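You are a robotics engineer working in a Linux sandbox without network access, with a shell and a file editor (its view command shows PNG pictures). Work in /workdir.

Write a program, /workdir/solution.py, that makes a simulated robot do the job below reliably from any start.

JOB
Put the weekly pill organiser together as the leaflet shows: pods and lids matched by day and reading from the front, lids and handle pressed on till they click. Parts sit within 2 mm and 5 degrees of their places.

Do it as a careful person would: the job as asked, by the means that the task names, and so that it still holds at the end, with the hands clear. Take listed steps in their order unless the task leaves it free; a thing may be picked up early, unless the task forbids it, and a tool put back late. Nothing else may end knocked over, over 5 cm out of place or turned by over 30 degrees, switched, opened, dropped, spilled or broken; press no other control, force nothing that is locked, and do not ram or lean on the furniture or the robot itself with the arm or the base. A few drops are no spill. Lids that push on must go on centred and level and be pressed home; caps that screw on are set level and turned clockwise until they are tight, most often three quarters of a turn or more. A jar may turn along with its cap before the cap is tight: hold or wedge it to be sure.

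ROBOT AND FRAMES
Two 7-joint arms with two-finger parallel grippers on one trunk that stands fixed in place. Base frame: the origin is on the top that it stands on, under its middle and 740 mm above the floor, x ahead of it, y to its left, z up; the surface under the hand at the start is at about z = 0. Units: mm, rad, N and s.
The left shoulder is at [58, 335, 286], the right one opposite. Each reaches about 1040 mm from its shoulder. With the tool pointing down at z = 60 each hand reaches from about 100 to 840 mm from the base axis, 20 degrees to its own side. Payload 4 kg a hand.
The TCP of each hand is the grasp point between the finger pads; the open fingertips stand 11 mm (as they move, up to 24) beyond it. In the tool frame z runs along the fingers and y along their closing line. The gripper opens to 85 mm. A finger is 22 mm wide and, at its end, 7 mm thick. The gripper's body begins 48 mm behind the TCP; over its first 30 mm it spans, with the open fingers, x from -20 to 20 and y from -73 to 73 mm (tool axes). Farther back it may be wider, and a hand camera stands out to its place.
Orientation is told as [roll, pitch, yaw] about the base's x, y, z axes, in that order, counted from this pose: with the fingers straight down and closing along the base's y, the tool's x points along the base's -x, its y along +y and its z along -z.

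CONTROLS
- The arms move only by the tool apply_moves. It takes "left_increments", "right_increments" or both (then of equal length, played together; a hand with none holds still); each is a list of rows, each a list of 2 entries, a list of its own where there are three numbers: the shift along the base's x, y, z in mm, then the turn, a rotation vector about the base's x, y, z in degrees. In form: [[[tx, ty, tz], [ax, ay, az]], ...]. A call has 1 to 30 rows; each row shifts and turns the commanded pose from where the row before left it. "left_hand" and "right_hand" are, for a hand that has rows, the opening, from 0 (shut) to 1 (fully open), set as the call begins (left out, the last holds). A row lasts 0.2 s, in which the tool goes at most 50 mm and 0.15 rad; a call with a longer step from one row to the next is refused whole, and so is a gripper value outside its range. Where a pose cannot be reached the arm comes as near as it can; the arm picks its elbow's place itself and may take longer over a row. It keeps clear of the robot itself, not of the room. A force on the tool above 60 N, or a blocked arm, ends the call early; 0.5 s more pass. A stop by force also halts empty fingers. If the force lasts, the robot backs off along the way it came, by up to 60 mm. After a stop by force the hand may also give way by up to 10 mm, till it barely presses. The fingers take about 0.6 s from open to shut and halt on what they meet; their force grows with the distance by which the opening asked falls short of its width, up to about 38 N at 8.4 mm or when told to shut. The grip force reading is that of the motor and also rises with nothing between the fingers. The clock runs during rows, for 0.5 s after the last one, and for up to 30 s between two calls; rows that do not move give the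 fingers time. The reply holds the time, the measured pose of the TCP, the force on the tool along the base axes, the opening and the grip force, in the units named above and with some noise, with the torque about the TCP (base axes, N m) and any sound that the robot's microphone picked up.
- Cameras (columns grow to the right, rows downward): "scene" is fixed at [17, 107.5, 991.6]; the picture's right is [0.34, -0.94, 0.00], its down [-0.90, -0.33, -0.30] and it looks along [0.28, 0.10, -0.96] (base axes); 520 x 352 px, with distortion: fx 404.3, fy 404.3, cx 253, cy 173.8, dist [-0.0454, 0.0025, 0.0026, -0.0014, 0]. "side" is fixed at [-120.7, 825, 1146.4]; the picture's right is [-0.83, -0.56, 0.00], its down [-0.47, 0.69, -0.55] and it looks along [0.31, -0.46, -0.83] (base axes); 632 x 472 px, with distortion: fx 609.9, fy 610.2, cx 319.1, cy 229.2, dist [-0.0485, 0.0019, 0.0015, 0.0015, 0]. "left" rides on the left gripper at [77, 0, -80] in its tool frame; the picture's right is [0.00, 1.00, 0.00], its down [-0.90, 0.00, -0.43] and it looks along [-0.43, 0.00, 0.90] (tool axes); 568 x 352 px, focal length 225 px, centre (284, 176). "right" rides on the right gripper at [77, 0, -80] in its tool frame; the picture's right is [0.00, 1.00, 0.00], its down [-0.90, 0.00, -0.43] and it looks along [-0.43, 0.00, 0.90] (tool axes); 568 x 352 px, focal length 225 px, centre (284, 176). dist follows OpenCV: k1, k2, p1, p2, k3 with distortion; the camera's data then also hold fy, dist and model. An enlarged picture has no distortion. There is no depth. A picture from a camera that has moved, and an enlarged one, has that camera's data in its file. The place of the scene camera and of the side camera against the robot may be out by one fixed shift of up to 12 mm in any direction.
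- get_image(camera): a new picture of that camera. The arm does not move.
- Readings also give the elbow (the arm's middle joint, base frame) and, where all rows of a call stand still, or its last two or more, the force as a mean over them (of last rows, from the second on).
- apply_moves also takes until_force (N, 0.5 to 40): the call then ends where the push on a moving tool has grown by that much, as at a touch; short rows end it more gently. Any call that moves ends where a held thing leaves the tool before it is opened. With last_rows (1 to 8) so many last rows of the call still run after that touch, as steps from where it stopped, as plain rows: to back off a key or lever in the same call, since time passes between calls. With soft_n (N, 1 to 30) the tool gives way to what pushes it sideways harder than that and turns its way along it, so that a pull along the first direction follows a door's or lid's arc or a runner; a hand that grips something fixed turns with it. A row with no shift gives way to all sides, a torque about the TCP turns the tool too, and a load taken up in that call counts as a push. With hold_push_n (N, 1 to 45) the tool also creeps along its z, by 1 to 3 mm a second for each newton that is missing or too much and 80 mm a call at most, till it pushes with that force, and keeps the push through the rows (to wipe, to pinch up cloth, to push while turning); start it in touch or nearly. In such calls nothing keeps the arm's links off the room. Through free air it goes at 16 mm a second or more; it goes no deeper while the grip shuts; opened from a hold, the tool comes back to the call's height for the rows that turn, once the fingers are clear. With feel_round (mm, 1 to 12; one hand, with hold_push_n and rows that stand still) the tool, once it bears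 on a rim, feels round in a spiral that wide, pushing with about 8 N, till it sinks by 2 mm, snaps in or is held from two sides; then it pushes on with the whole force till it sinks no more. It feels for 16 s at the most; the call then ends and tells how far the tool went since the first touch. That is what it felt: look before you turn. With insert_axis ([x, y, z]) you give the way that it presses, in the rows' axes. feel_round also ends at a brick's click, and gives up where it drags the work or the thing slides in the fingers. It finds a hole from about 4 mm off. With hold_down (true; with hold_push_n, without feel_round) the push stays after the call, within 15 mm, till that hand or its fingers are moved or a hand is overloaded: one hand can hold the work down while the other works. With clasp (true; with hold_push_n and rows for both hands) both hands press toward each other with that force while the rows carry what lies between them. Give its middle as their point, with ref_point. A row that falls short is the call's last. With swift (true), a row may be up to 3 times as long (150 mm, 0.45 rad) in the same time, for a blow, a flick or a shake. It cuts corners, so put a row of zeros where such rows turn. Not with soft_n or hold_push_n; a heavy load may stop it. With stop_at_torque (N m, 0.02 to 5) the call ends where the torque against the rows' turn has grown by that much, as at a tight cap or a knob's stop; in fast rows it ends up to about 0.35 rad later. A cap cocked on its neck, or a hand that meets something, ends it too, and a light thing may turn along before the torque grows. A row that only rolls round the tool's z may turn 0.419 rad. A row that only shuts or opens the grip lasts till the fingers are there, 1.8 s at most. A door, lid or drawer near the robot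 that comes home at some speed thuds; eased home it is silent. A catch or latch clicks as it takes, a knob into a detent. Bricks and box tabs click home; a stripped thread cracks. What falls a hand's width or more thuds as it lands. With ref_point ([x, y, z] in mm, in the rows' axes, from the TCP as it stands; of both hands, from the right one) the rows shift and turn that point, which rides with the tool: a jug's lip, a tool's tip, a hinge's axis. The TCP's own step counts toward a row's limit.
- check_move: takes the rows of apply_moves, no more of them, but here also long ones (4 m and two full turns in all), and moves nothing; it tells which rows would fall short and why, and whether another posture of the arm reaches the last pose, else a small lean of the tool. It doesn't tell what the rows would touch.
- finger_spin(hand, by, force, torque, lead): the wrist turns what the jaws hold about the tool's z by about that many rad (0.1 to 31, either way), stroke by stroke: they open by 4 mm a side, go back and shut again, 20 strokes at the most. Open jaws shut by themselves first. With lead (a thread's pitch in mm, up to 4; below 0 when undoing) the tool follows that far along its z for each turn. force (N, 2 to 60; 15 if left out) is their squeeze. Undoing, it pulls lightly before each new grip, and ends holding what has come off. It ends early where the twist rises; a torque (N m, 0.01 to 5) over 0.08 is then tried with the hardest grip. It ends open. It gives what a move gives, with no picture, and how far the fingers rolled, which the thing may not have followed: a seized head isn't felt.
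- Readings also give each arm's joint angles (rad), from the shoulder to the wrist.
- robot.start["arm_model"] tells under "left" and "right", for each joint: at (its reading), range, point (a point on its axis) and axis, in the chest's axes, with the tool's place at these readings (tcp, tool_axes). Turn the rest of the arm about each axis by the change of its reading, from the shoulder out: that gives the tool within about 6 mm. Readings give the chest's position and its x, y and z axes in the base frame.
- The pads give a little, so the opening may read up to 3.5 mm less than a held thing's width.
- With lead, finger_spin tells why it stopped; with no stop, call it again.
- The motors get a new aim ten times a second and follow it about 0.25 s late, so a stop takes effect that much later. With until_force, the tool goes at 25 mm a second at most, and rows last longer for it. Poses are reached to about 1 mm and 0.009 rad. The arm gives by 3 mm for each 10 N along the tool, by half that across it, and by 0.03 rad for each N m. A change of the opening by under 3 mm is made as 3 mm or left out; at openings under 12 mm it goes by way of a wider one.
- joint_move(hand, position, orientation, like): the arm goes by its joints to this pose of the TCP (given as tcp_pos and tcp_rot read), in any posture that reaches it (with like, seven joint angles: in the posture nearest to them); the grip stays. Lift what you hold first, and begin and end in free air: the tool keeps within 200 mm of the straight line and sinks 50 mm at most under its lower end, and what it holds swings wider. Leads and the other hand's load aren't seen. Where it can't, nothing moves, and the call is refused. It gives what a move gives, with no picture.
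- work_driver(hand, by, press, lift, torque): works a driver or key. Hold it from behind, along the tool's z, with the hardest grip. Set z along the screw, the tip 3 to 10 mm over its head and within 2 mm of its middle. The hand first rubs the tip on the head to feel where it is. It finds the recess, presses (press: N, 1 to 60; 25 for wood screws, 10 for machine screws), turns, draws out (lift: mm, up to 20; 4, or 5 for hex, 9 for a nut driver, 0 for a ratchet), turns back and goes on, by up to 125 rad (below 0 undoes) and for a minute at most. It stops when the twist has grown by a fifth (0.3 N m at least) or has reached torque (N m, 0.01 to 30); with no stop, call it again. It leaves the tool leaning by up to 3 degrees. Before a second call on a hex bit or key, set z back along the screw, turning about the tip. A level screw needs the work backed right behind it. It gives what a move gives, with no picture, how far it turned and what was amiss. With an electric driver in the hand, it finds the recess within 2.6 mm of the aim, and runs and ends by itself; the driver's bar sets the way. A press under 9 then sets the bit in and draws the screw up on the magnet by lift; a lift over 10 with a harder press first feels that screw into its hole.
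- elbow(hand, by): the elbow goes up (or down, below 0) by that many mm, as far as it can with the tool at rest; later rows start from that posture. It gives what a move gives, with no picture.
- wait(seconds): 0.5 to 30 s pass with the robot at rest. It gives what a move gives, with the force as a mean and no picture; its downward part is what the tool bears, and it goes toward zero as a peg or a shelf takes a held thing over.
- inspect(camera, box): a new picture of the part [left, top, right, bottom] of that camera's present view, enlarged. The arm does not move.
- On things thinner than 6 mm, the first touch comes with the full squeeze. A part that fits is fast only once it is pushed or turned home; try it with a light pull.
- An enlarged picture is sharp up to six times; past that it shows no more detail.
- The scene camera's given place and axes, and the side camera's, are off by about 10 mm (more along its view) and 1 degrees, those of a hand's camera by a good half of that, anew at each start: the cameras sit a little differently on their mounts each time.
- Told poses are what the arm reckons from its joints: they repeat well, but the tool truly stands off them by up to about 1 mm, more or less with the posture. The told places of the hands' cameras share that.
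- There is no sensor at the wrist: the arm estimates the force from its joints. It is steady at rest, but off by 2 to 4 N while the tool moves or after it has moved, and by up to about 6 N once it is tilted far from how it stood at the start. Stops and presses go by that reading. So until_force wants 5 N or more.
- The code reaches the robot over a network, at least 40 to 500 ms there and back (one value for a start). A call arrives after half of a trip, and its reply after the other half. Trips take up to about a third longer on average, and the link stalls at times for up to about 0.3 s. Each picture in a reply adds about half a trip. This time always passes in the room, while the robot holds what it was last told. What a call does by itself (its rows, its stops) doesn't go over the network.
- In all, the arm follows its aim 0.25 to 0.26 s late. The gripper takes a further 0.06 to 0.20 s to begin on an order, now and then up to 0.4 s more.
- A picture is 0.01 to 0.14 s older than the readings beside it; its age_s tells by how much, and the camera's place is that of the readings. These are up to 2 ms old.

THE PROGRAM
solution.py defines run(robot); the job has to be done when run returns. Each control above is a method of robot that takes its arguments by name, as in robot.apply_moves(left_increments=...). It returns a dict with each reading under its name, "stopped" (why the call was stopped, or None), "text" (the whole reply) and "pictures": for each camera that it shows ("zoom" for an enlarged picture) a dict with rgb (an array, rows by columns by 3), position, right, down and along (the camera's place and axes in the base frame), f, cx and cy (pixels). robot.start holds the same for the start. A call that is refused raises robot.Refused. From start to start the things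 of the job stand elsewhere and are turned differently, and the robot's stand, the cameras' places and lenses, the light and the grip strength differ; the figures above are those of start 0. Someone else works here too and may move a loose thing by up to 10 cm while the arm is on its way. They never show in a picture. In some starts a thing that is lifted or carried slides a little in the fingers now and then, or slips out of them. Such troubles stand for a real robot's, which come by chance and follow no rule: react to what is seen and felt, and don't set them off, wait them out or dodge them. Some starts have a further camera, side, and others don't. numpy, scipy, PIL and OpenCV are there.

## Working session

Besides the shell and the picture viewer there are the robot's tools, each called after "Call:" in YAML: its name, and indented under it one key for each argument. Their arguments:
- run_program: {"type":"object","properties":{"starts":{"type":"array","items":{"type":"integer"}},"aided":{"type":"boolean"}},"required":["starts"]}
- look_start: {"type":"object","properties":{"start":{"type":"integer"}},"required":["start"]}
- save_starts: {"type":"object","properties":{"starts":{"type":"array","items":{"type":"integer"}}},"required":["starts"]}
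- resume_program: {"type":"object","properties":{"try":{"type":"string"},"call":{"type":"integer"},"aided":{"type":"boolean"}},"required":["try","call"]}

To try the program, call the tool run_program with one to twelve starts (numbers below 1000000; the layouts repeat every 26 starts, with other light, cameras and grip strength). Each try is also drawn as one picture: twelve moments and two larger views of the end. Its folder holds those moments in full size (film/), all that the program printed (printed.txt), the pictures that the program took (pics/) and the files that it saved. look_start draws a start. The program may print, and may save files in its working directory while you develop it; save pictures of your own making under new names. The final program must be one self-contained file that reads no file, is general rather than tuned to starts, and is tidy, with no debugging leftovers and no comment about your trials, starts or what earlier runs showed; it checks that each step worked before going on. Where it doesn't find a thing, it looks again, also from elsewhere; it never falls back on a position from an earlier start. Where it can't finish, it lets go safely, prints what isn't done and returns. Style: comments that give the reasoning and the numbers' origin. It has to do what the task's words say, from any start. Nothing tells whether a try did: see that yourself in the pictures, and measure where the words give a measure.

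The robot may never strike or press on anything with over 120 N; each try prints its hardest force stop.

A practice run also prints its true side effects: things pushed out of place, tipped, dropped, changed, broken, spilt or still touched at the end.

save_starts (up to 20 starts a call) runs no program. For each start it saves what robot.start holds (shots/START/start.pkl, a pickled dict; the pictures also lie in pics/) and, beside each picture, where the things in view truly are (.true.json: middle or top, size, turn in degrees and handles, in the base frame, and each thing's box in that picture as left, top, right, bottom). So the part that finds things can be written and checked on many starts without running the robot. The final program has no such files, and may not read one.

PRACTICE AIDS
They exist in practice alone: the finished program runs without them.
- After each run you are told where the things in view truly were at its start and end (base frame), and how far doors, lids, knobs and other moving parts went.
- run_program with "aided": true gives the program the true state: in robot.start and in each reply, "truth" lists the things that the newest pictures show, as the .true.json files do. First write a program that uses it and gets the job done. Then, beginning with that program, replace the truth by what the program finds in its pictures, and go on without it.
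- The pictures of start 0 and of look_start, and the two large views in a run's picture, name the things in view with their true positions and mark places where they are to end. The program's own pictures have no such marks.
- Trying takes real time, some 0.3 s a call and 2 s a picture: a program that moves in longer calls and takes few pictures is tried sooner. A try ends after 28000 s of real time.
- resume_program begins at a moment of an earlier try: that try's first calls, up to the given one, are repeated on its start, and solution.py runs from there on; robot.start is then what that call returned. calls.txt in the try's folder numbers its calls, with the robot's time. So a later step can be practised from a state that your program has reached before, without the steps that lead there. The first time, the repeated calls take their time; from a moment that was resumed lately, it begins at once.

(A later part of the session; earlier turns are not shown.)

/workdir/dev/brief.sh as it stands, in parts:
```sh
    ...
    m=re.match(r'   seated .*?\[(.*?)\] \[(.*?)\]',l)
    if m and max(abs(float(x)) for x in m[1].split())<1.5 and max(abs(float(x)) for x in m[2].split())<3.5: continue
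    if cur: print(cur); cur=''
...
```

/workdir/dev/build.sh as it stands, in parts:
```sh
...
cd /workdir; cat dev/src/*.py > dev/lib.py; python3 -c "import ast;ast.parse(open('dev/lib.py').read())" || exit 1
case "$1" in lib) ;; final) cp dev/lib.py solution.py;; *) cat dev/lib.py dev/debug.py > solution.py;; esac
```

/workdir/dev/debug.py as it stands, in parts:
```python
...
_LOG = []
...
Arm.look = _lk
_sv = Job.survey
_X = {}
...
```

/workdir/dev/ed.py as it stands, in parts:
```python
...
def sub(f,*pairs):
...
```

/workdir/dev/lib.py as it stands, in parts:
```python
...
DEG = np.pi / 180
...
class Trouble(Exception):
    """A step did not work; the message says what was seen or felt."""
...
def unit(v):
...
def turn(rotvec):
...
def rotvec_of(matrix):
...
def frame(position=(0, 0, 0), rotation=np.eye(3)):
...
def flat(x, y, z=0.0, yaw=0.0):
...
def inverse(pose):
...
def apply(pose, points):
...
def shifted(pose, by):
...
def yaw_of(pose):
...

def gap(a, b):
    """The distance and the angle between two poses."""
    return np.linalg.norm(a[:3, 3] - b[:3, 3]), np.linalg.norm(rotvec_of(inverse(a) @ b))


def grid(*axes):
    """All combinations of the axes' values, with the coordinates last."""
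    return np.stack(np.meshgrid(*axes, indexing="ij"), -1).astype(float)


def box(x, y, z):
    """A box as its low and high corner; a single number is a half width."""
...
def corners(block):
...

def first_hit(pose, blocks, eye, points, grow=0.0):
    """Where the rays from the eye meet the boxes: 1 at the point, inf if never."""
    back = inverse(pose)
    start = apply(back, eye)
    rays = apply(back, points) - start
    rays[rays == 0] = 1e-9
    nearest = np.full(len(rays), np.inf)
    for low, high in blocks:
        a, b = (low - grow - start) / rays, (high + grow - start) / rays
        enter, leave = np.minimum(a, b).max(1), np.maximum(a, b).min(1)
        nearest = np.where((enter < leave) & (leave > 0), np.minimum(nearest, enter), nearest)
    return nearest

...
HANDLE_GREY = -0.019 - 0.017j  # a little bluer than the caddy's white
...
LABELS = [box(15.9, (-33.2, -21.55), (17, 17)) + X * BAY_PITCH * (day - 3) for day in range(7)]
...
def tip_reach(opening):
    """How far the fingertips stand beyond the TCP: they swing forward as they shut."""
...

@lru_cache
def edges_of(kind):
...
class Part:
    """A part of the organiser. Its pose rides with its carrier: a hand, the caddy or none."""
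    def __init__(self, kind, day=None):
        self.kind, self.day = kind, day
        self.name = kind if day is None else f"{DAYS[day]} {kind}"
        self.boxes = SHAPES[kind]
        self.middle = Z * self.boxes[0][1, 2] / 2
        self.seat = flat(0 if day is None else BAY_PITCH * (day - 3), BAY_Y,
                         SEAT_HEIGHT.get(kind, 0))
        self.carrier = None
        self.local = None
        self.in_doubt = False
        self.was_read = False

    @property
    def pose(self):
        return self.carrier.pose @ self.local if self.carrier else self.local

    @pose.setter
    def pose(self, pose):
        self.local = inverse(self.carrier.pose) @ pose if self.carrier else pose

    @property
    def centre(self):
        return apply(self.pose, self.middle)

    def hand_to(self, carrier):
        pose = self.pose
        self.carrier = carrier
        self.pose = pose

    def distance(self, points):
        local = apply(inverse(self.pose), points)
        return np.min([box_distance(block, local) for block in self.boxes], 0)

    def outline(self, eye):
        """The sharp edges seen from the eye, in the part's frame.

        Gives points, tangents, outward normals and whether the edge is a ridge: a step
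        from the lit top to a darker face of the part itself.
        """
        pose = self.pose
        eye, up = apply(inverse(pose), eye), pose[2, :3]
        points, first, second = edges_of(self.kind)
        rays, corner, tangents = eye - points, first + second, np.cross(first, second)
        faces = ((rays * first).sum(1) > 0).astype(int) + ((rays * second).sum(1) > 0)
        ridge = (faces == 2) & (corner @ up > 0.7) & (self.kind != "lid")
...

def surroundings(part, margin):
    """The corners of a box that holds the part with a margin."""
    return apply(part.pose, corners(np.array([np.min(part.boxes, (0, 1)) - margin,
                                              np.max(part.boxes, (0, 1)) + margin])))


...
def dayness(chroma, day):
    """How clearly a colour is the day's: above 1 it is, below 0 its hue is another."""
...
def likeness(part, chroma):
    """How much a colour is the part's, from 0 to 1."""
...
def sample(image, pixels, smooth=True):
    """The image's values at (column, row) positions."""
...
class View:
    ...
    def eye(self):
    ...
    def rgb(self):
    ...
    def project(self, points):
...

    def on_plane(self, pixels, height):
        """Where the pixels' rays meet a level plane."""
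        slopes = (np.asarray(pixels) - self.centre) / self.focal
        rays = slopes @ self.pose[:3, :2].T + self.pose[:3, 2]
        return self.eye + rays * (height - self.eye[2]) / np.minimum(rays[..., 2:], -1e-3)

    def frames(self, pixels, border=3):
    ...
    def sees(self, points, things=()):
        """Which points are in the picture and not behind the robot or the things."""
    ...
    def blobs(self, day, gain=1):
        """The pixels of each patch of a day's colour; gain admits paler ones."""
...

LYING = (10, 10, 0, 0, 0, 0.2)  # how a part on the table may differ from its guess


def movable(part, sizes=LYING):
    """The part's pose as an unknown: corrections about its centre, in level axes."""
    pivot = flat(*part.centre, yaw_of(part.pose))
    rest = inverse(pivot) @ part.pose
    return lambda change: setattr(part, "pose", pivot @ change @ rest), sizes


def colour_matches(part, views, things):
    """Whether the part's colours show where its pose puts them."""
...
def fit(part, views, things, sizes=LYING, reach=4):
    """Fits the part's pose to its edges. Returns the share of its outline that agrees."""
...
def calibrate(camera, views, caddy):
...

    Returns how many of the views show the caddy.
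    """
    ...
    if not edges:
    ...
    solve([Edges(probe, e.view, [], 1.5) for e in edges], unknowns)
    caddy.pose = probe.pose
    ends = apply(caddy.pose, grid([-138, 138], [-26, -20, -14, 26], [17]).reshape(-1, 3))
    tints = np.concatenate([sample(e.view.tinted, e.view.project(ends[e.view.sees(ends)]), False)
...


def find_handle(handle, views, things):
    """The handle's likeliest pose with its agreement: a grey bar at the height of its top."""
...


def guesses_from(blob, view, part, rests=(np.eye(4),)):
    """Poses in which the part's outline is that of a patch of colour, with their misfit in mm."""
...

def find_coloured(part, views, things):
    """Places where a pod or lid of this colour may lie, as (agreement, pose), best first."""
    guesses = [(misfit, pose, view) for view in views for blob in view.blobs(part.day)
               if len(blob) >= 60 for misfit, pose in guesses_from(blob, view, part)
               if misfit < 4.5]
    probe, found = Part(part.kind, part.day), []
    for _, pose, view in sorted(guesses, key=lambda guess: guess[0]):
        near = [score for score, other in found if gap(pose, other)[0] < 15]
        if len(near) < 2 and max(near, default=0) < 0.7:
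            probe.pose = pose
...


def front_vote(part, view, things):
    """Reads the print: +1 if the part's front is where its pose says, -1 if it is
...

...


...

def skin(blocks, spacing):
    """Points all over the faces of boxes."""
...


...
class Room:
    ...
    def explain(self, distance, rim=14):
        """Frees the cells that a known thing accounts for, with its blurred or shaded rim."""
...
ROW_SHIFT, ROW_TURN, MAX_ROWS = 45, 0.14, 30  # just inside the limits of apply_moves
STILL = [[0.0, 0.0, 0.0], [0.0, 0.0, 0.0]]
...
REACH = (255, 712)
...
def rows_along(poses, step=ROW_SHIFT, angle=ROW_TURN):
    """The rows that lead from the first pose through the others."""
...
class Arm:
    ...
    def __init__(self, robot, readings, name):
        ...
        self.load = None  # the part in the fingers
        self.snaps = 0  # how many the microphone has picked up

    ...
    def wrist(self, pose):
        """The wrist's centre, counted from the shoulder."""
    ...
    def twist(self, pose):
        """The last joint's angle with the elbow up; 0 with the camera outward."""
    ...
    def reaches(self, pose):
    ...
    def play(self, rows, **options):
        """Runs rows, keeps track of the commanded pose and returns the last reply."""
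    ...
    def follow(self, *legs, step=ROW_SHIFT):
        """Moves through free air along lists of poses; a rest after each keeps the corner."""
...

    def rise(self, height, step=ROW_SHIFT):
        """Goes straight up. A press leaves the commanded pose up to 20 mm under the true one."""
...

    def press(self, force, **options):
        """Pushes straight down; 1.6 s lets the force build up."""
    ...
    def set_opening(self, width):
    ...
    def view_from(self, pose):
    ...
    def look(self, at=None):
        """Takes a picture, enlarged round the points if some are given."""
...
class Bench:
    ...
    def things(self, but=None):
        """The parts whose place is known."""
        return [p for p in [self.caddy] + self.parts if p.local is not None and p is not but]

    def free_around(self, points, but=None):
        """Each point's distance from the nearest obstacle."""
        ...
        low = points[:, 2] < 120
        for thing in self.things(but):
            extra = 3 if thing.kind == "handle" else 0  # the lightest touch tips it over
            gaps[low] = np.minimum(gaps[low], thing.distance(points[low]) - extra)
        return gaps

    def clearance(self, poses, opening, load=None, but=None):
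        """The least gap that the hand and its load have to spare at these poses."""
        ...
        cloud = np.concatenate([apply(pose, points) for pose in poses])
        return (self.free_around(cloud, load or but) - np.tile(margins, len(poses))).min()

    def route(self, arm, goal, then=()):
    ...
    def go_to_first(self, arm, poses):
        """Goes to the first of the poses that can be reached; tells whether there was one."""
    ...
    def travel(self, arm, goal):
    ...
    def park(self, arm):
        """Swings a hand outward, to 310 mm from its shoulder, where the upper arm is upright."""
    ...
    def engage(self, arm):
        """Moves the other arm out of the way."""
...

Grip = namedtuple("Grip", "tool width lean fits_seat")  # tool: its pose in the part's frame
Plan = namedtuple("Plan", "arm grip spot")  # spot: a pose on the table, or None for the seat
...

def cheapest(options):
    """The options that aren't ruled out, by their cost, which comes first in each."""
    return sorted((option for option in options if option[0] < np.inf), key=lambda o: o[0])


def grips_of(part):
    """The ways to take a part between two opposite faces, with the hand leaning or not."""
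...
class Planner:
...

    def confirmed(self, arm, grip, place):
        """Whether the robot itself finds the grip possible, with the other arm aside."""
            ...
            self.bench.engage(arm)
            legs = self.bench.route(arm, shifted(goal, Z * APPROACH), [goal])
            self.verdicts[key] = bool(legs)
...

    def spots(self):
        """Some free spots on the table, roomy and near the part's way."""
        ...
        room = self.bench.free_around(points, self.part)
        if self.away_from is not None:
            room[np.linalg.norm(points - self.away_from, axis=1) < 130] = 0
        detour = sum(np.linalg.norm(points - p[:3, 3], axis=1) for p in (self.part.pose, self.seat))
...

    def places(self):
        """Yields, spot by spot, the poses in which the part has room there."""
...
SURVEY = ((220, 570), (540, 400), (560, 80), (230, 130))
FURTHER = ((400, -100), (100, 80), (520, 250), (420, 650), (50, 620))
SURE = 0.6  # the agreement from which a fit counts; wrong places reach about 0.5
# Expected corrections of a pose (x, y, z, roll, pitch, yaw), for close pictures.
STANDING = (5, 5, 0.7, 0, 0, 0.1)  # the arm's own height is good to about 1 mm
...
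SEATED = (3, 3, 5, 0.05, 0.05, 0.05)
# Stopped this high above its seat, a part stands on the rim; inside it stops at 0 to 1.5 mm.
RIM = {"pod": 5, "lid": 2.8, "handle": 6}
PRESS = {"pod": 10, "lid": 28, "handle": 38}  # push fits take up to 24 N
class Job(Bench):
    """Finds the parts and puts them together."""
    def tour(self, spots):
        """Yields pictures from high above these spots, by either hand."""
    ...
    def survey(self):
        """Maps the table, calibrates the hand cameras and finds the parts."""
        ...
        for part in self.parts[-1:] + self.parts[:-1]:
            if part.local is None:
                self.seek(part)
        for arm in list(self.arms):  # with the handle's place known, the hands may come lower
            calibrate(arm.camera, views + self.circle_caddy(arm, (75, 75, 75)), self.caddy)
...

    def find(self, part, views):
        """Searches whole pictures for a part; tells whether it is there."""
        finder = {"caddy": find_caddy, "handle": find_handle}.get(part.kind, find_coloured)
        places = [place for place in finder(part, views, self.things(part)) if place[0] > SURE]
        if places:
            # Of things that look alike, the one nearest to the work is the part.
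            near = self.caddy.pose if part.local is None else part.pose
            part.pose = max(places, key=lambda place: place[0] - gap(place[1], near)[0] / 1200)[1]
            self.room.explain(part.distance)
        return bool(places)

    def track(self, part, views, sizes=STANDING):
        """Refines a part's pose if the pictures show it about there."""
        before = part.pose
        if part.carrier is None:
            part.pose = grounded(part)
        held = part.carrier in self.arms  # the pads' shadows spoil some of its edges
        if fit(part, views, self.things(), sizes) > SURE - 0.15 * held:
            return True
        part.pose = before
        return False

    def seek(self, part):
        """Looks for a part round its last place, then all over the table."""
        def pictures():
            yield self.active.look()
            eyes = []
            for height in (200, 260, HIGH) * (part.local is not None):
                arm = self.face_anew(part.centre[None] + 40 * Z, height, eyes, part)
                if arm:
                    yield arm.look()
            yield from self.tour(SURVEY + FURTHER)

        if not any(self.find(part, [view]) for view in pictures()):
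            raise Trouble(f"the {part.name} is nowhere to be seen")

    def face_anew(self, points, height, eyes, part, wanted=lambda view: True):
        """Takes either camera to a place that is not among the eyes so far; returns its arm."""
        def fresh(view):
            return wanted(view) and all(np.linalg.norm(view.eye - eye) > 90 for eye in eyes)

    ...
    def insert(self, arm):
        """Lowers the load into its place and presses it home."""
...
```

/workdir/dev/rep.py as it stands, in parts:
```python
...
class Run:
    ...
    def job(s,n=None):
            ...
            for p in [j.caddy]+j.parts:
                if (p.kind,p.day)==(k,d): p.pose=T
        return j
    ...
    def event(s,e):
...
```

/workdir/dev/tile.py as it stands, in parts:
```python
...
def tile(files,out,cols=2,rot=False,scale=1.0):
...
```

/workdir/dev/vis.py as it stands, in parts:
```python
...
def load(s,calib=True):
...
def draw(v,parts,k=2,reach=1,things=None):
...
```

```bash
cd /workdir/dev; ./brief.sh 012
```

```text
== 012_start1
survey 85 169.3 missing []
 |MOpR t-0.0 |TUpR t0.7 |WEpR t0.1 |THpR t0.0 |FRpL
   noticed FRI pod
   track 191 FRI pod  False 0.0 [0. 0. 0.] [0. 0. 0.]
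FRI pod: it is no longer where it was
 |FRpL> |FRpL t0.7 |SApR t0.6 |SUpR12 t-0.5 |MOlR t0.7 p-0.7* |TUlR t1.1 p-0.7* |WElL s-1.4 t-0.1 p-1.6* |THlL s-1.4 t-0.2 p-1.6* |FRlR t1.4 p-0.6* |SAlR s-1.7 t-0.8 p-2.5* |SUlL s-1.3 t0.4 p-1.9* |halL s-1.6 t0.1 p-2.0*
   seated handle [ 2.93 -0.03 -3.27] [-0.1 -1.   0. ]
END {'check_move': 118, 'apply_moves': 263, 'joint_move': 10, 'get_image': 71, 'elbow': 14, 'inspect': 45} cpu 50
== 012_start10
survey 81 155.9 missing []
 |MOpR12 t0.5 |TUpL12> s1.3 |TUpR s-4.2 t0.5 |WEpR t0.2 |THpL t10.1 f-0.5 |FRpL s-2.9 t1.0 |SApL t9.4 f-0.7
   seated SAT pod [ 3.17 -2.59  3.07] [ 0.2 -2.1 -1.7]
 |SUpL t-0.8 |MOlL12 t0.5 p-1.2* |TUlL t0.8 p-1.1* |WElL t0.6 p-0.9* |THlL s-1.3 t1.9 p1.1 f-2.1* |FRlR t0.8 p-0.8* |SAlR s-1.2 t3.2 f-1.5* |SUlL t0.1 p-1.5* |halL s-1.5 t8.9 f-3.1*
   seated handle [ 2.08 -0.18 -1.86] [-0.4 -0.3  0. ]
END {'check_move': 114, 'apply_moves': 260, 'get_image': 69, 'joint_move': 10, 'elbow': 10, 'inspect': 44} cpu 52
== 012_start14
survey 75 116.1 missing []
 |MOpL12 t0.7 |TUpL12 t0.5 |WEpR t-0.0 |THpL> s1.2 |THpR t0.2 |FRpL> |FRpR t0.1 |SApR24 t10.5 f0.0 |SUpR12 t0.1 |MOlR35>
   track 328 MON lid  False 0.57 [0. 0. 0.] [0. 0. 0.]
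MON lid: it is no longer where it was
 |MOlR35> |MOlL12 t1.4 p-0.5* |TUlR> |TUlR12 s-2.0 t-0.3 p-1.9*
   seated TUE lid [-0.28 -0.21  0.66] [1.4 4.4 1. ]
 |WElR t0.4 p-1.3* |THlR t0.7 p-0.9* |FRlR s-1.5 t0.2 p-1.6* |SAlR> |SAlR t0.7 p-1.0* |SUlR t0.5 p-1.1* |halR s-2.4 t-1.2 p-5.4*
   seated handle [ 0.4   0.03 -2.28] [-0.  -0.7  0. ]
END {'check_move': 164, 'apply_moves': 318, 'get_image': 75, 'joint_move': 15, 'elbow': 3, 'inspect': 49} cpu 51
== 012_start18
survey 83 181.7 missing []
 |MOpR12> |MOpR12 t0.1 |TUpL t-0.0 |WEpR t0.3 |THpR t0.0 |FRpL t10.5 f-0.1 |SApR t-0.0
   seated SAT pod [-2.03  0.85 -2.67] [ 0.4 -0.8 -0.5]
 |SUpL12 t0.0 |MOlL t1.3 p-0.7* |TUlL t1.0 p-0.6* |WElL t3.4 f1.0 t0.8 p-0.8* |THlL t0.9 p-0.9* |FRlR t4.1 f0.5* |SAlL t1.1 p-0.2* |SUlL t1.2 p-0.8* |halR s-1.7 t-0.8 p-2.1*
   seated handle [-0.21  0.25 -2.74] [0.3 0.4 0.1]
END {'check_move': 121, 'apply_moves': 274, 'get_image': 70, 'joint_move': 13, 'elbow': 13, 'inspect': 46} cpu 51
== 012_start21
survey 79 147.4 missing []
 |MOpR12>
   noticed MON pod
   track 93 MON pod  False 0.0 [0. 0. 0.] [0. 0. 0.]
MON pod: it is no longer where it was
 |MOpL24 t0.7 |TUpL t0.7 |WEpR t0.4 |THpL t10.4 f0.1 |FRpL45> |FRpL t0.6 |SApL t-0.0 |SUpL t-0.5 |MOlL t3.0 f0.8
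  ! 328 stopped in row 2 (left hand): the held thing left the tool; the commanded pose is now the measured one
MON lid: stopped in row 2 (left hand): the held thing left the tool; the commanded pose is now the measured one
   track 332 MON lid SLID False 0.0 [-0. -0.  0.] [0. 0. 0.]
 |MOlL
   noticed MON lid
   track 344 MON lid  False 0.0 [0. 0. 0.] [0. 0. 0.]
MON lid: it is no longer where it was
MON lid: the MON lid is nowhere to be seen
MON lid: the MON lid is nowhere to be seen
MON lid: the MON lid is nowhere to be seen
MON lid: the MON lid is nowhere to be seen
MON lid: the MON lid is nowhere to be seen
MON lid: the MON lid is nowhere to be seen
Not finished: the MON lid could not be put in
END {'check_move': 259, 'apply_moves': 325, 'joint_move': 13, 'get_image': 199, 'elbow': 11, 'inspect': 26} cpu 65
== 012_start3
survey 79 170.7 missing []
 |MOpR> |MOpR t0.2 |TUpL> |TUpR t0.2
   seated TUE pod [-1.46  0.61 -1.69] [-0.3 -0.3  0.2]
 |WEpR24> |WEpR t0.6
   seated WED pod [-1.76  0.38 -2.06] [-0.  -0.3  0.2]
 |THpR12> |THpR t-0.0 |FRpL t10.3 f0.1 |SApL t-0.2
   seated SAT pod [-1.41  0.53 -2.35] [ 0.5 -1.1 -0.5]
 |SUpL t0.0 |MOlR t1.0 p-1.2* |TUlR t0.6 p-0.9* |WElR12> |WElR t3.7 f0.2* |THlR> s-1.2 |THlR t1.2 p-0.4* |FRlR t1.0 p-0.8* |SAlR t4.4 f-0.5* |SUlL t0.8 p-1.0* |halR s-2.6 t8.6 f-2.4 s2.2
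   track 620 caddy  False 0.47 [0. 0. 0.] [0. 0. 0.]
 s-1.5 t-1.8 p-3.3*
   seated handle [-0.68 -0.08 -1.95] [-0.1  0.8  0. ]
END {'check_move': 160, 'apply_moves': 330, 'get_image': 78, 'joint_move': 8, 'elbow': 8, 'inspect': 51} cpu 59
```

```bash
cd /workdir/dev; cat > /tmp/q.py <<'E'
import sys; sys.path.insert(0,'/workdir/dev')
from rep import *
r=Run('012_start1'); ims=[]
for e in r.ev:
    if e['kind']=='pod' and e['day']==4 and e['n']<260:
        me,P,V=r.event(e); me.pose=e['after']; v=V[-1]
        print(e['n'],r.log[e['n']-1][0],e['ok'],round(e['score'],2),e['after'][:3,3],round(yaw_of(e['before'])/DEG),round(yaw_of(e['after'])/DEG),front_vote(me,v,P),unit(apply(inverse(me.pose),v.eye)))
        if r.log[e['n']-1][0]=='inspect' and e['sizes']==STANDING: ims.append(draw(v,[me],1,1,P))
cv2.imwrite('a.png',np.hstack(ims))
E
python3 /tmp/q.py; python3 show.py 012_start21 325 331 | cut -c1-300;  python3 show.py 012_start18 376 380 | cut -c1-300
```

```text
181 inspect True 0.91 [364.5  336.63   0.11] 115 114 -1 [-0.35  0.44  0.82]
191 get_image False 0.0 [364.5  336.63   0.11] -66 -66 0 [-0.46 -0.02  0.89]
198 inspect True 0.64 [338.84 385.92   0.12] 116 116 1 [-0.04 -0.42  0.91]
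213 get_image True 0.91 [338.5  386.38   0.31] 116 116 -1 [-0.    0.46  0.89]
220 inspect True 0.79 [315.04 299.74  40.58] -150 -149 -1 [-0.02  0.57  0.82]
220 inspect True 0.79 [315.01 299.63  40.67] -150 -149 -1 [-0.01  0.57  0.82]
230 get_image True 0.91 [315.98 299.18  -0.04] -149 -149 0 [-0.47 -0.    0.88]
238 inspect True 0.72 [178.99 -56.55  45.12] 170 170 0 [-0.6  -0.01  0.8 ]
238 inspect True 0.72 [178.83 -56.51  45.16] 170 170 0 [-0.58 -0.01  0.81]
246 inspect True 0.87 [177.37 -54.44   4.54] 170 170 0 [-0.45 -0.01  0.89]
325 apply l 5 [  0.   0. -15.   0.   0.   0.] {'until_force': 7} -> [280.8, 4.2, 60.0] [-0.009, 0.007, 1.382] F [-1.9, -0.1, -0.6] w 50.0 ['stopped in row 5 (left hand): the force on the tool changed by as much as was asked; the commanded pose now li']
326 apply l 3 [ 0.   0.  -6.4  0.   0.   0. ] {'until_force': 7} -> [280.8, 4.0, 59.6] [-0.009, 0.005, 1.382] F [-1.4, -0.5, -2.0] w 50.0 ['stopped in row 3 (left hand): the force on the tool changed by as much as was asked; the commanded pose now li']
327 apply l 8 [0. 0. 0. 0. 0. 0.] {'hold_push_n': 28, 'insert_axis': [0, 0, -1], 'feel_round': 3} -> [279.7, 2.5, 57.4] [-0.014, 0.0, 1.395] F [3.8, 2.3, 5.5] w 50.0 ['the left tool went since the first touch: [-1.1, -2.2, 0.1]']
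328 apply l 2 [ 0.  0. 40.  0.  0.  0.] {} -> [276.4, 2.3, 94.3] [-0.007, 0.002, 1.386] F [-1.3, -1.3, -2.5] w 34.0 ['stopped in row 2 (left hand): the held thing left the tool; the commanded pose is now the measured one']
329 check every row is in reach
330 check every row is in reach
331 apply l 7 [-96.3  57.9 -25.5   0.1   0.5  40.7] {} -> [180.6, 60.1, 69.5] [-0.002, 0.002, 2.096] F [-0.4, -0.6, -0.5] w 0.0 []
376 check every row is in reach
377 apply l 2 [-16.7   5.3  -1.    0.2   0.5   0.9] {} -> [179.0, -17.3, 96.0] [0.005, -0.002, 3.051] F [0.3, -0.9, -0.7] w 50.0 []
378 get_image left
379 inspect left
380 apply l 7 [ 17.8  -4.6 -27.8   0.    0.   -0.6] {} -> [197.4, -21.6, 67.5] [0.005, -0.002, 3.042] F [-0.1, 0.9, 0.8] w 50.0 []
```

View /workdir/dev/a.png

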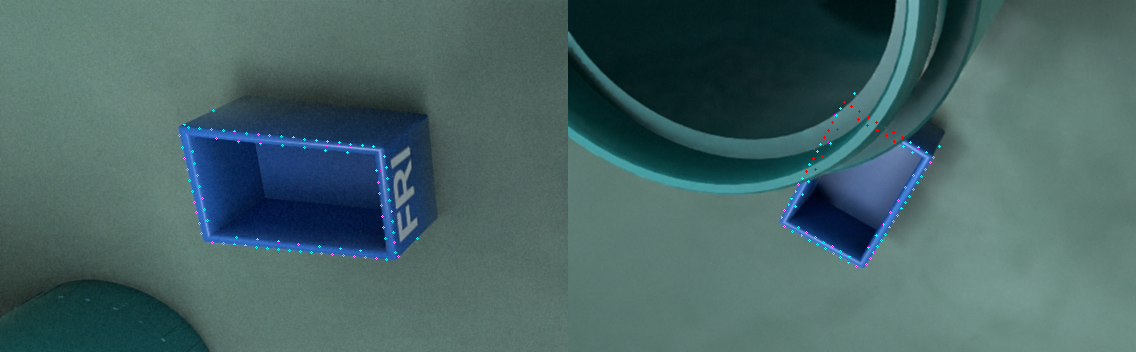

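```bash
cd /workdir/dev; cp -r src src_012; cat > /tmp/e.py <<'E'
from ed import *
sub('10','''def gap(a, b):''','''def nearest_axis(v):
    return np.sign(v) * (np.arange(3) == np.abs(v).argmax())


def levelling(up):
    """The least rotation that takes a direction straight up."""
    axis = np.cross(up, Z)
    return turn(unit(axis if axis.any() else Y) * np.arctan2(np.linalg.norm(axis), up[2]))


def gap(a, b):''','''def grid(*axes):''','''def cheapest(options):
    """The options that aren't ruled out, by their cost, which comes first in each."""
    return sorted((option for option in options if option[0] < np.inf), key=lambda o: o[0])


def grid(*axes):''')
sub('20','''    def hand_to(self''','''    @property
    def up(self):
        """Its own axis that points most nearly up."""
        return nearest_axis(self.pose[2, :3])

    @property
    def lies_flat(self):
        distance, angle = gap(self.pose, self.grounded(self.pose))
        return distance < 3 and angle < 1 * DEG

    def grounded(self, pose):
        """The nearest pose in which it lies flat on the table."""
        rotation = levelling(pose[:3, :3] @ nearest_axis(pose[2, :3])) @ pose[:3, :3]
        pose = frame(apply(pose, self.middle) - rotation @ self.middle, rotation)
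        return shifted(pose, -Z * apply(pose, corners(self.bounds))[:, 2].min())

    def surroundings(self, margin):
        """The corners of a box that holds it with a margin."""
        return apply(self.pose, corners(self.bounds + [[-margin], [margin]]))

    def lose(self):
        self.hand_to(None)
        self.in_doubt, self.was_read = True, False

    def hand_to(self''','''        self.middle = Z * self.boxes[0][1, 2] / 2
''','''        self.bounds = np.array([np.min(self.boxes, (0, 1)), np.max(self.boxes, (0, 1))])
        self.middle = self.bounds.mean(0)
''','''        self.in_doubt = False
''','''        self.in_doubt = True
''')
span('20','def surroundings(part',None,'')
sub('30','''    pivot = flat(*part.centre, yaw_of(part.pose))
''','''    across = (part.carrier or part).pose[:3, 1]  # in a hand, the closing line
    pivot = flat(*part.centre, np.arctan2(-across[0], across[1]))
''','''    caddy.pose = probe.pose
''','''    caddy.pose, caddy.in_doubt = probe.pose, False
''')
span('30','def find_handle(','def find_coloured(','''def find_handle(handle, views, things, up=Z):
    """The handle's likeliest pose with that axis up, and its agreement, by its grey top."""
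    probe, step = Part("handle"), 4
    probe.pose = rest = probe.grounded(frame(rotation=levelling(up)) @ frame(-probe.middle))
    height = probe.surroundings(0)[:, 2].max() - 2
    plane = grid(np.arange(-100, 760, step), np.arange(-800, 800, step), [height])[:, :, 0]
    points = plane.reshape(-1, 3)
    grey, looks = np.zeros(len(points)), np.full(len(points), 0.3)
    for view in views:
        seen = view.sees(points)
        colours = sample(view.chroma, view.project(points), False)
        grey += seen * np.clip(1.3 - np.abs(colours - HANDLE_GREY) / 0.025, 0, 1)
        looks += seen
    grey = (grey / looks).reshape(plane.shape[:2])
    window = grid(*[np.arange(-43, 44) * step] * 2, [height])[:, :, 0]
    peaks = []
    for yaw in np.arange(0, 360 - 180 * up[2], 2) * DEG:
        out = probe.distance(apply(flat(0, 0, 0, -yaw), window))
        bar, flank = out < -1, (out > 6) & (out < 20)
        match = cv2.filter2D(grey, -1, bar / bar.sum() - flank / flank.sum())
        peaks.append((-match.max(), flat(*points[match.argmax(), :2], 0, yaw) @ rest))
    probe.pose = cheapest(peaks)[0][1]
    return [(fit(probe, views, things, LYING if up[2] else TUMBLED, 6), probe.pose)]


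def guess_from(blob, view, part):
    """The upright pose in which the part's outline is most like a patch's, with the misfit."""
    angles = np.arange(24) * 15 * DEG
    ways = np.array([np.cos(angles), np.sin(angles)])
    extent = (blob @ ways).max(0) + 0.3
    points = np.concatenate([corners(block) for block in part.boxes])
    spot = view.on_plane(ways @ extent / 12, part.middle[2])
    poses = [flat(*spot[:2], 0, yaw) for yaw in np.arange(18) * 10 * DEG]
    off = (view.project([apply(pose, points) for pose in poses]) @ ways).max(1) - extent
    misfit = np.abs(off).mean(1) / view.scale_at(spot)
    return misfit.min(), poses[misfit.argmin()]


''')
sub('30','''    guesses = [(misfit, pose, view) for view in views for blob in view.blobs(part.day)
               if len(blob) >= 60 for misfit, pose in guesses_from(blob, view, part)
               if misfit < 4.5]
''','''    guesses = [(*guess_from(blob, view, part), view)
               for view in views for blob in view.blobs(part.day) if len(blob) >= 60]
''','''    for _, pose, view in sorted(guesses, key=lambda guess: guess[0]):
''','''    for misfit, pose, view in cheapest(guesses):
''','if len(near) < 2 and','if misfit < 4.5 and len(near) < 2 and',
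'''    def on_plane(''','''    def scale_at(self, point):
        """Pixels to the mm."""
        return self.focal / apply(inverse(self.pose), point)[2]

    def on_plane(''',
'''LYING = (10, 10, 0, 0, 0, 0.2)  # how a part on the table may differ from its guess
''','''# Expected corrections of a pose: x, y, z, roll, pitch, yaw.
LYING = (10, 10, 0, 0, 0, 0.2)  # flat on the table, seen from afar
STANDING = (5, 5, 0.7, 0, 0, 0.1)  # seen close up, where the arm's 1 mm in height matters
TUMBLED = (4, 4, 4, 0.1, 0.1, 0.1)
GRIPPED = (1.5, 1, 0.3, 0, 0.004, 0.01)
SLID = (4, 1, 4, 0, 0.15, 0.01)  # between flat pads a part can only slide and pitch
''')
span('30','def front_vote(',None,'''# ------------------------------------------------- print, and parts that fell

def patch_of(part, view, things, xs, ys, zs):
    """The picture of a patch on the part, or None if something hides it."""
    points = apply(part.pose, grid(xs, ys, zs).reshape(len(xs), -1, 3))
    if not view.sees(points[::4, ::4].reshape(-1, 3), [t for t in things if t is not part]).all():
        return None
    pixels = view.project(points)
    own = dayness(2 * sample(view.chroma, pixels, False), part.day) > 0.5
    return sample(view.rgb, pixels) if own.mean() > 0.6 else None  # print covers up to 0.3


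def front_vote(part, view, things):
    """Reads the print: +1 if the part's front is where its pose says, -1 if it is
    at the other end, 0 if the picture doesn't tell."""
    if part.kind == "pod":  # the day stands on the upper half of the front wall alone
        toward = unit(apply(inverse(part.pose), view.eye))
        wall = patch_of(part, view, things, np.arange(-12, 12, 0.25), [25 * np.sign(toward[1])],
                        np.arange(15, 23, 0.25))
        if wall is None or abs(toward[1]) < 0.3:
            return 0
        strokes = (cv2.GaussianBlur(wall, (0, 0), 4, sigmaY=2)
                   - cv2.GaussianBlur(wall, (0, 0), 4, sigmaY=8))
        contrast = np.abs(strokes).max(-1).mean() / wall.max(-1).mean()
        return int(np.sign(toward[1])) * (int(contrast < 0.03) - int(contrast > 0.07))
    top = patch_of(part, view, things, np.arange(-7, 7, 0.25), np.linspace(-21, 21, 170), [13])
    if top is None:
        return 0
    # The front half's bold English has about twice the ink of the back half's Chinese.
    ink = []
    for half in np.split(top, 2, axis=1):
        bare = np.linspace(half[:, :8].mean(1), half[:, -8:].mean(1), 85, axis=1)
        ink.append(np.abs(half - bare)[:, 14:70].max(-1).mean())
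    return 0 if max(ink) < 10 else int(ink[0] > 1.2 * ink[1]) - int(ink[1] > 1.2 * ink[0])


PLAIN = 0.02


def detail_on_top(part, views, things):
    """How much detail shows where the pose has the mouth or print; PLAIN if it is hidden."""
    details = []
    for view in views:
        top = patch_of(part, view, things, np.arange(-11, 11, 0.5), np.arange(-20, 20, 0.5),
                       part.bounds[1:, 2])
        if top is not None and unit(view.eye - part.centre) @ part.pose[:3, 2] > 0.35:
            fine = cv2.GaussianBlur(top, (0, 0), 1.5) - cv2.GaussianBlur(top, (0, 0), 6)
            details.append(np.abs(fine).max(-1).mean() / (top.max(-1).mean() + 20))
    return np.median(details) if details else PLAIN - 1e-3 * part.pose[2, 2]


def stray_colour(part, view, things, pixels):
    """Follows the pixels' rays to the table.

    Gives their ends, the share of the way that is free of known things, how much they have
    the part's colour, and whether its twin or label would give them that colour anyway.
    """
    ends = view.on_plane(pixels, 0)
    free, expected = view.sees(ends).astype(float), np.zeros(len(ends), bool)
    for thing in things:
        free = np.minimum(free, first_hit(thing.pose, thing.boxes, view.eye, ends))
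        alike = [LABELS[part.day]] if thing.kind == "caddy" else thing.boxes * (thing.day == part.day)
        expected |= np.isfinite(first_hit(thing.pose, alike, view.eye, ends, 1))
    return ends, free, likeness(part, sample(view.chroma, pixels, False)), expected


def stray_share(part, views, things, points):
    """How much of the part's colour, unaccounted for, two pictures show round each point."""
    shares = []
    for view in views:
        pixels = np.argwhere(likeness(part, view.chroma) > 0.3)[:, ::-1]
        _, free, own, expected = stray_colour(part, view, things, pixels)
        image = np.zeros(view.rgb.shape[:2])
        image[pixels[:, 1], pixels[:, 0]] = own * (free > 0) * np.where(expected, 0.15, 1)
        image = cv2.GaussianBlur(image, (0, 0), 9 * view.focal / view.eye[2])
        pixels = view.project(points)
        shares.append(sample(image, pixels, False) * view.frames(pixels))
    return np.sort(shares, 0)[:-1].sum(0)


def find_fallen(part, centre, views, things):
    """The pose of a pod or lid that lies anyhow near the centre, as (agreement, pose).

    A random search covers its colour in all the pictures; then its edges are fitted.
    """
    disc = grid(*[np.arange(-44, 45, 2.2)] * 2).reshape(-1, 2)
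    disc = disc[np.hypot(*disc.T) < 44]
    rays = [(np.tile(view.eye, (len(disc), 1)),
             *stray_colour(part, view, things, view.project(centre) + disc * view.scale_at(centre)))
            for view in views]
    eyes, ends, free, own, expected = map(np.concatenate, zip(*rays))
    gain = np.minimum(2 * own - 1, ~expected) / len(views)
    near = [thing for thing in things if thing.distance(centre) < 50]
    hull, rng = skin(part.boxes, 12), np.random.default_rng(0)

    def rated(position, rotation):
        pose = frame(position - rotation @ part.middle, rotation)
        points = apply(pose, hull)
        apart = min([points[:, 2].min()] + [thing.distance(points).min() for thing in near])
        covered = first_hit(pose, part.boxes, eyes, ends) < free
        return 5 * abs(apart) - gain[covered].sum(), position, rotation  # it rests on something

    tries = [rated(centre, turn(yaw * Z) @ levelling(up))
             for up in (Z, -Z, X, Y) for yaw in np.arange(6) * 30 * DEG]
    for count, size in ((24, 6), (10, 3), (5, 1.5), (3, 0.7)):
        tries = cheapest(tries)[:count]
        for i in list(range(count)) * (1200 // count):
            step = rng.normal(size=6) * size * (rng.random(6) < 0.5)
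            _, position, rotation = tries[i]
            tries[i] = cheapest([tries[i], rated(position + step[:3], turn(step[3:] / 20) @ rotation)])[0]
    _, position, rotation = cheapest(tries)[0]
    # Its outline is nearly the same when it is rolled over; only the top has any detail.
    probe, rolls = Part(part.kind, part.day), []
    axis = frame(part.boxes[0].mean(0))
    for roll in np.arange(0, 360, 90 if part.kind == "pod" else 180) * DEG:
        probe.pose = (frame(position - rotation @ part.middle, rotation)
                      @ axis @ frame(rotation=turn(roll * Y)) @ inverse(axis))
        rolls.append((-detail_on_top(probe, views, things), probe.pose))
    probe.pose = cheapest(rolls)[0][1]
    agreement = fit(probe, views, things, TUMBLED, 3)
    distance, angle = gap(probe.pose, probe.grounded(probe.pose))
    if distance < 7 and angle < 10 * DEG:  # nothing that it could rest on is so low
        probe.pose = probe.grounded(probe.pose)
        agreement = fit(probe, views, things, LYING, 3)
    return agreement, probe.pose


''')
import re
s=open('src/40_room.py').read(); i=s.index('def skin('); j=s.index('@lru_cache'); sk=s[i:j]; open('src/40_room.py','w').write(s[:i]+s[j:])
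sub('10','def first_hit(',sk+'def first_hit(')
sub('50','''            if cut:
                break
''','''            if self.load and ("left the tool" in reply["text"] or self.opening < self.span - 5):
                part, self.load = self.load, None
                part.lose()
                raise Trouble(f"the {part.name} slipped out of the fingers")
            if cut:
                break
''','''        self.snaps = 0 ''','''        self.span = 0.0  # the opening with which they took it
        self.snaps = 0 ''')
span('50','    def rise(self','    def press(','''    def back_off(self, by, step=ROW_SHIFT):
        """Moves off the work. A press leaves the commanded pose up to 20 mm under the true one."""
        goal = shifted(self.aim, by)
        reply = self.play(rows_along([self.aim, goal], step) + [STILL])
        if reply["stopped"]:
            raise Trouble(reply["stopped"])
        if gap(self.pose, goal)[0] > 1.2:
            self.aim = self.pose
            self.play(rows_along([self.aim, goal]) + [STILL])

    def lower(self, goal):
        """Goes slowly down to a pose or onto something; returns the height left over."""
        for _ in range(4):  # the estimated force can jump in free air, so a touch is tried twice
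            before = self.pose[2, 3]
            reply = self.play(rows_along([self.aim, goal], 3) or [STILL], until_force=7)
            left = self.pose[2, 3] - goal[2, 3]
            if not reply["stopped"] or left < 1.5 or before - self.pose[2, 3] < 1.5:
                break
        return left

''')
sub('60','''if p.local is not None and p is not but]''','''if not p.in_doubt and p is not but]''',
'''        return (self.free_around(cloud, load or but) - np.tile(margins, len(poses))).min()
''','''        gaps = np.minimum(self.free_around(cloud, load or but), cloud[:, 2] + 1)
        return (gaps - np.tile(margins, len(poses))).min()
''')
span('65','Grip = namedtuple','    def confirmed(','''# tool: its pose in the part's frame. up: the part's axis that is up when it is put down.
Grip = namedtuple("Grip", "tool width cost up")
Plan = namedtuple("Plan", "part arm grip spot")  # spot: a pose on the table, or None for the seat

FINGER_ROOM = 10  # the fingers open this much wider than the part
APPROACH = 40  # the last picture is taken this far above a grip or a seat
# How far the pads reach down a part: those on a pod must end above the caddy, those on
# a lid above the pod, and the handle's bar goes well inside them.
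BITE = {"caddy": 12, "pod": 12, "lid": 6.7, "handle": 16}


def grips_of(part):
    """Yields the ways to take a part, as it lies, between two opposite faces.

    Costs are in degrees of lean.
    """
    up = part.up
    pad = grid(np.linspace(-11, 11, 23), [0], np.linspace(-36, 0, 37)).reshape(-1, 3)
    for closing, lean in itertools.product((X, Y, Z, -X, -Y, -Z),
                                           (0, 12, -12, 24, -24, 35, -35, 45, -45)):
        if closing @ up:
            continue
        side = np.cross(closing, up)
        rotation = turn(lean * DEG * closing) @ np.c_[-side, closing, -up]
        # Leaning 45 degrees one way and then the other, the hand rolls a part a quarter over.
        next_up = np.sign(lean) * side
        rolls = abs(lean) == 45 and (next_up[2] == 1 or up[2] == -1 and closing[1] != 0)
        for block in part.boxes[1:] if rolls and part.kind == "handle" else part.boxes[:1]:
            size, middle = np.ptp(block, axis=0), block.mean(0)
            width, height = size @ np.abs(closing), size @ np.abs(up)
            if width + FINGER_ROOM > 85:
                continue
            face = (pad + Z * tip_reach(width)) @ rotation.T
            if rolls:  # the pads end just above the table, before and after
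                shift = sum(way * (2 - size @ np.abs(way) / 2 - (face @ way).min())
                            for way in (up, next_up))
                yield Grip(frame(middle + shift, rotation), width, 0, next_up)
                continue
            shift = up * (height / 2 - BITE[part.kind] - (face @ up).min())
            bearing = face[np.abs((face + shift) @ up) < height / 2].mean(0)
            for offset in (0, 60, -60, 120, -120) if part.kind == "caddy" else (0,):
                yield Grip(frame(middle + shift + side * (offset - bearing @ side), rotation),
                           width, abs(lean) + abs(offset) / 10 + 500 * (up[2] < 1), up)


def way_in(tool):
    """The direction nearest to straight up in which the pads slide off a part."""
    return unit(Z - tool[2, 1] * tool[:3, 1])


class Planner:
    """Chooses the arm and grip for a part, and a stop on the table if no one grip will do."""

    STOP_COST = 30

    def __init__(self, bench, part):
        self.bench, self.part = bench, part
        self.seat = bench.caddy.pose @ part.seat
        self.verdicts = {}

    def cost(self, arm, grip, place):
        """How awkward a grip is with the part at a place; inf if it is ruled out."""
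        tool = place @ grip.tool
        poses = [shifted(tool, way_in(tool) * rise) for rise in (0, 15, APPROACH)]
        if not (arm.reaches(tool) and arm.reaches(poses[-1])):
            return np.inf
        spare = self.bench.clearance(poses, grip.width + FINGER_ROOM, but=self.part)
        if spare < -1:
            return np.inf
        span = np.linalg.norm(arm.wrist(tool))
        return (3 * max(0, 5 - spare) + 40 * max(0, -spare) + 0.3 * max(0, REACH[0] + 15 - span)
                + 0.25 * arm.twist(tool) ** 4 + 30 * abs(tool[2, 1]))

''')
sub('65','shifted(goal, Z * APPROACH), [goal]','shifted(goal, way_in(goal) * APPROACH), [goal]',
'''    def spots(self):''','''    def spots(self, away_from):''','''        if self.away_from is not None:
            room[np.linalg.norm(points - self.away_from''','''        if away_from is not None:
            room[np.linalg.norm(points - away_from''')
span('65','    def places(self)',None,'''    def room_at(self, place):
        return self.bench.free_around(apply(place, skin(self.part.boxes, 9)), self.part).min()

    def cost_of_taking(self, arm, grip):
        return self.cost(arm, grip, self.part.pose) + 3 * (arm is not self.bench.active)

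    @cached_property
    def takes(self):
        """The best ways to pick the part up, as (cost, arm, grip)."""
        part = self.part
        if (arm := part.carrier) in self.bench.arms:
            return [(0, arm, Grip(inverse(part.local), arm.opening, 0, part.up))]
        options = [(self.cost_of_taking(arm, grip) + grip.cost / 2, arm, grip)
                   for arm in self.bench.arms for grip in grips_of(part)]
        possible = (take for take in cheapest(options) if self.confirmed(*take[1:], part.pose))
        return list(itertools.islice(possible, 2 if part.up[2] == 1 else 5))

    def to_table(self, onward=None, away_from=None):
        """A plan that leaves the part on a free spot, where an onward arm and grip can take it."""
        for spot in self.spots(away_from) if self.takes else ():
            options = []
            for (cost, arm, grip), yaw in itertools.product(self.takes, np.arange(12) * 30 * DEG):
                place = self.part.grounded(flat(*spot, yaw) @ frame(rotation=levelling(grip.up)))
                later = self.cost(*onward, place) if onward else 0
                if later < 15 and self.room_at(place) > 12:
                    options.append((cost + later + self.cost(arm, grip, place), arm, grip, place))
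            for _, arm, grip, place in cheapest(options)[:3]:
                if self.confirmed(arm, grip, place) and (not onward or self.confirmed(*onward, place)):
                    return Plan(self.part, arm, grip, place)
        return None

    @cached_property
    def puts(self):
        """The ways to hold the part at its seat, as (cost, arm, grip)."""
        # Between their neighbours, pods and lids can only be held by their ends.
        return cheapest((self.cost(arm, grip, self.seat) + grip.cost, arm, grip)
                        for arm in self.bench.arms for grip in grips_of(self.part)
                        if abs(grip.tool[1, 1]) > 0.9)

    def seat_is_open(self):
        return any(self.confirmed(arm, grip, self.seat) for _, arm, grip in self.puts)

    def to_seat(self):
        """A plan that takes the part to its seat, or to a stop on the way there."""
        options = [(put + self.cost_of_taking(arm, grip), arm, grip, False)
                   for put, arm, grip in self.puts]
        options += [(put + self.STOP_COST, arm, grip, True) for put, arm, grip in self.puts]
        for _, arm, grip, with_stop in cheapest(options):
            if not self.confirmed(arm, grip, self.seat):
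                continue
            if with_stop and (plan := self.to_table((arm, grip))):
                return plan
            if not with_stop and self.confirmed(arm, grip, self.part.pose):
                return Plan(self.part, arm, grip, None)
        return None

    def to_clear(self):
        """A plan that puts aside the nearest loose part, which may be in the fingers' way."""
        hull = apply(self.part.pose, skin(self.part.boxes, 9))
        loose = [p for p in self.bench.parts if p is not self.part and p.carrier is None]
        for distance, other in cheapest((p.distance(hull).min(), p) for p in loose):
            if distance < 60 and (plan := Planner(self.bench, other).to_table(None, self.part.centre)):
                return plan
        return None

    def to_slide(self, room_with):
        """A plan that slides the caddy to where room_with(its pose) is largest."""
        start, options = self.part.pose, []
        for bearing in np.arange(24) * 15 * DEG:
            for distance in (15, 30, 45):  # under 5 cm, it is still in its place
                place = shifted(start, distance * turn(bearing * Z)[:, 0])
                if self.room_at(place) < min(10, self.room_at(start)):
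                    break
                options.append((room_with(start) - room_with(place), place))
        for (loss, place), (_, arm, grip) in itertools.product(cheapest(options), self.takes):
            if loss < -5 and self.cost(arm, grip, place) < np.inf and self.confirmed(arm, grip, place):
                return Plan(self.part, arm, grip, place)
        return None


''')
sub('60','''        for thing in self.things(but):
            extra = 3 if thing.kind == "handle" else 0  # the lightest touch tips it over
            gaps[low] = np.minimum(gaps[low], thing.distance(points[low]) - extra)
''','''        for thing in self.things(but):
            if but is None or thing.carrier is not but:
                extra = 3 if thing.kind == "handle" else 0  # the lightest touch tips it over
                gaps[low] = np.minimum(gaps[low], thing.distance(points[low]) - extra)
''')
span('70','# Expected corrections','# Stopped this high','')
sub('70','''            if part.local is None:
                self.seek(part)
        for arm''','''            if part.in_doubt:
                self.seek(part)
        for arm''')
span('70','    def find(self',None,'''    def find(self, part, views):
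        """Searches whole pictures for a part that is the right way up on the table."""
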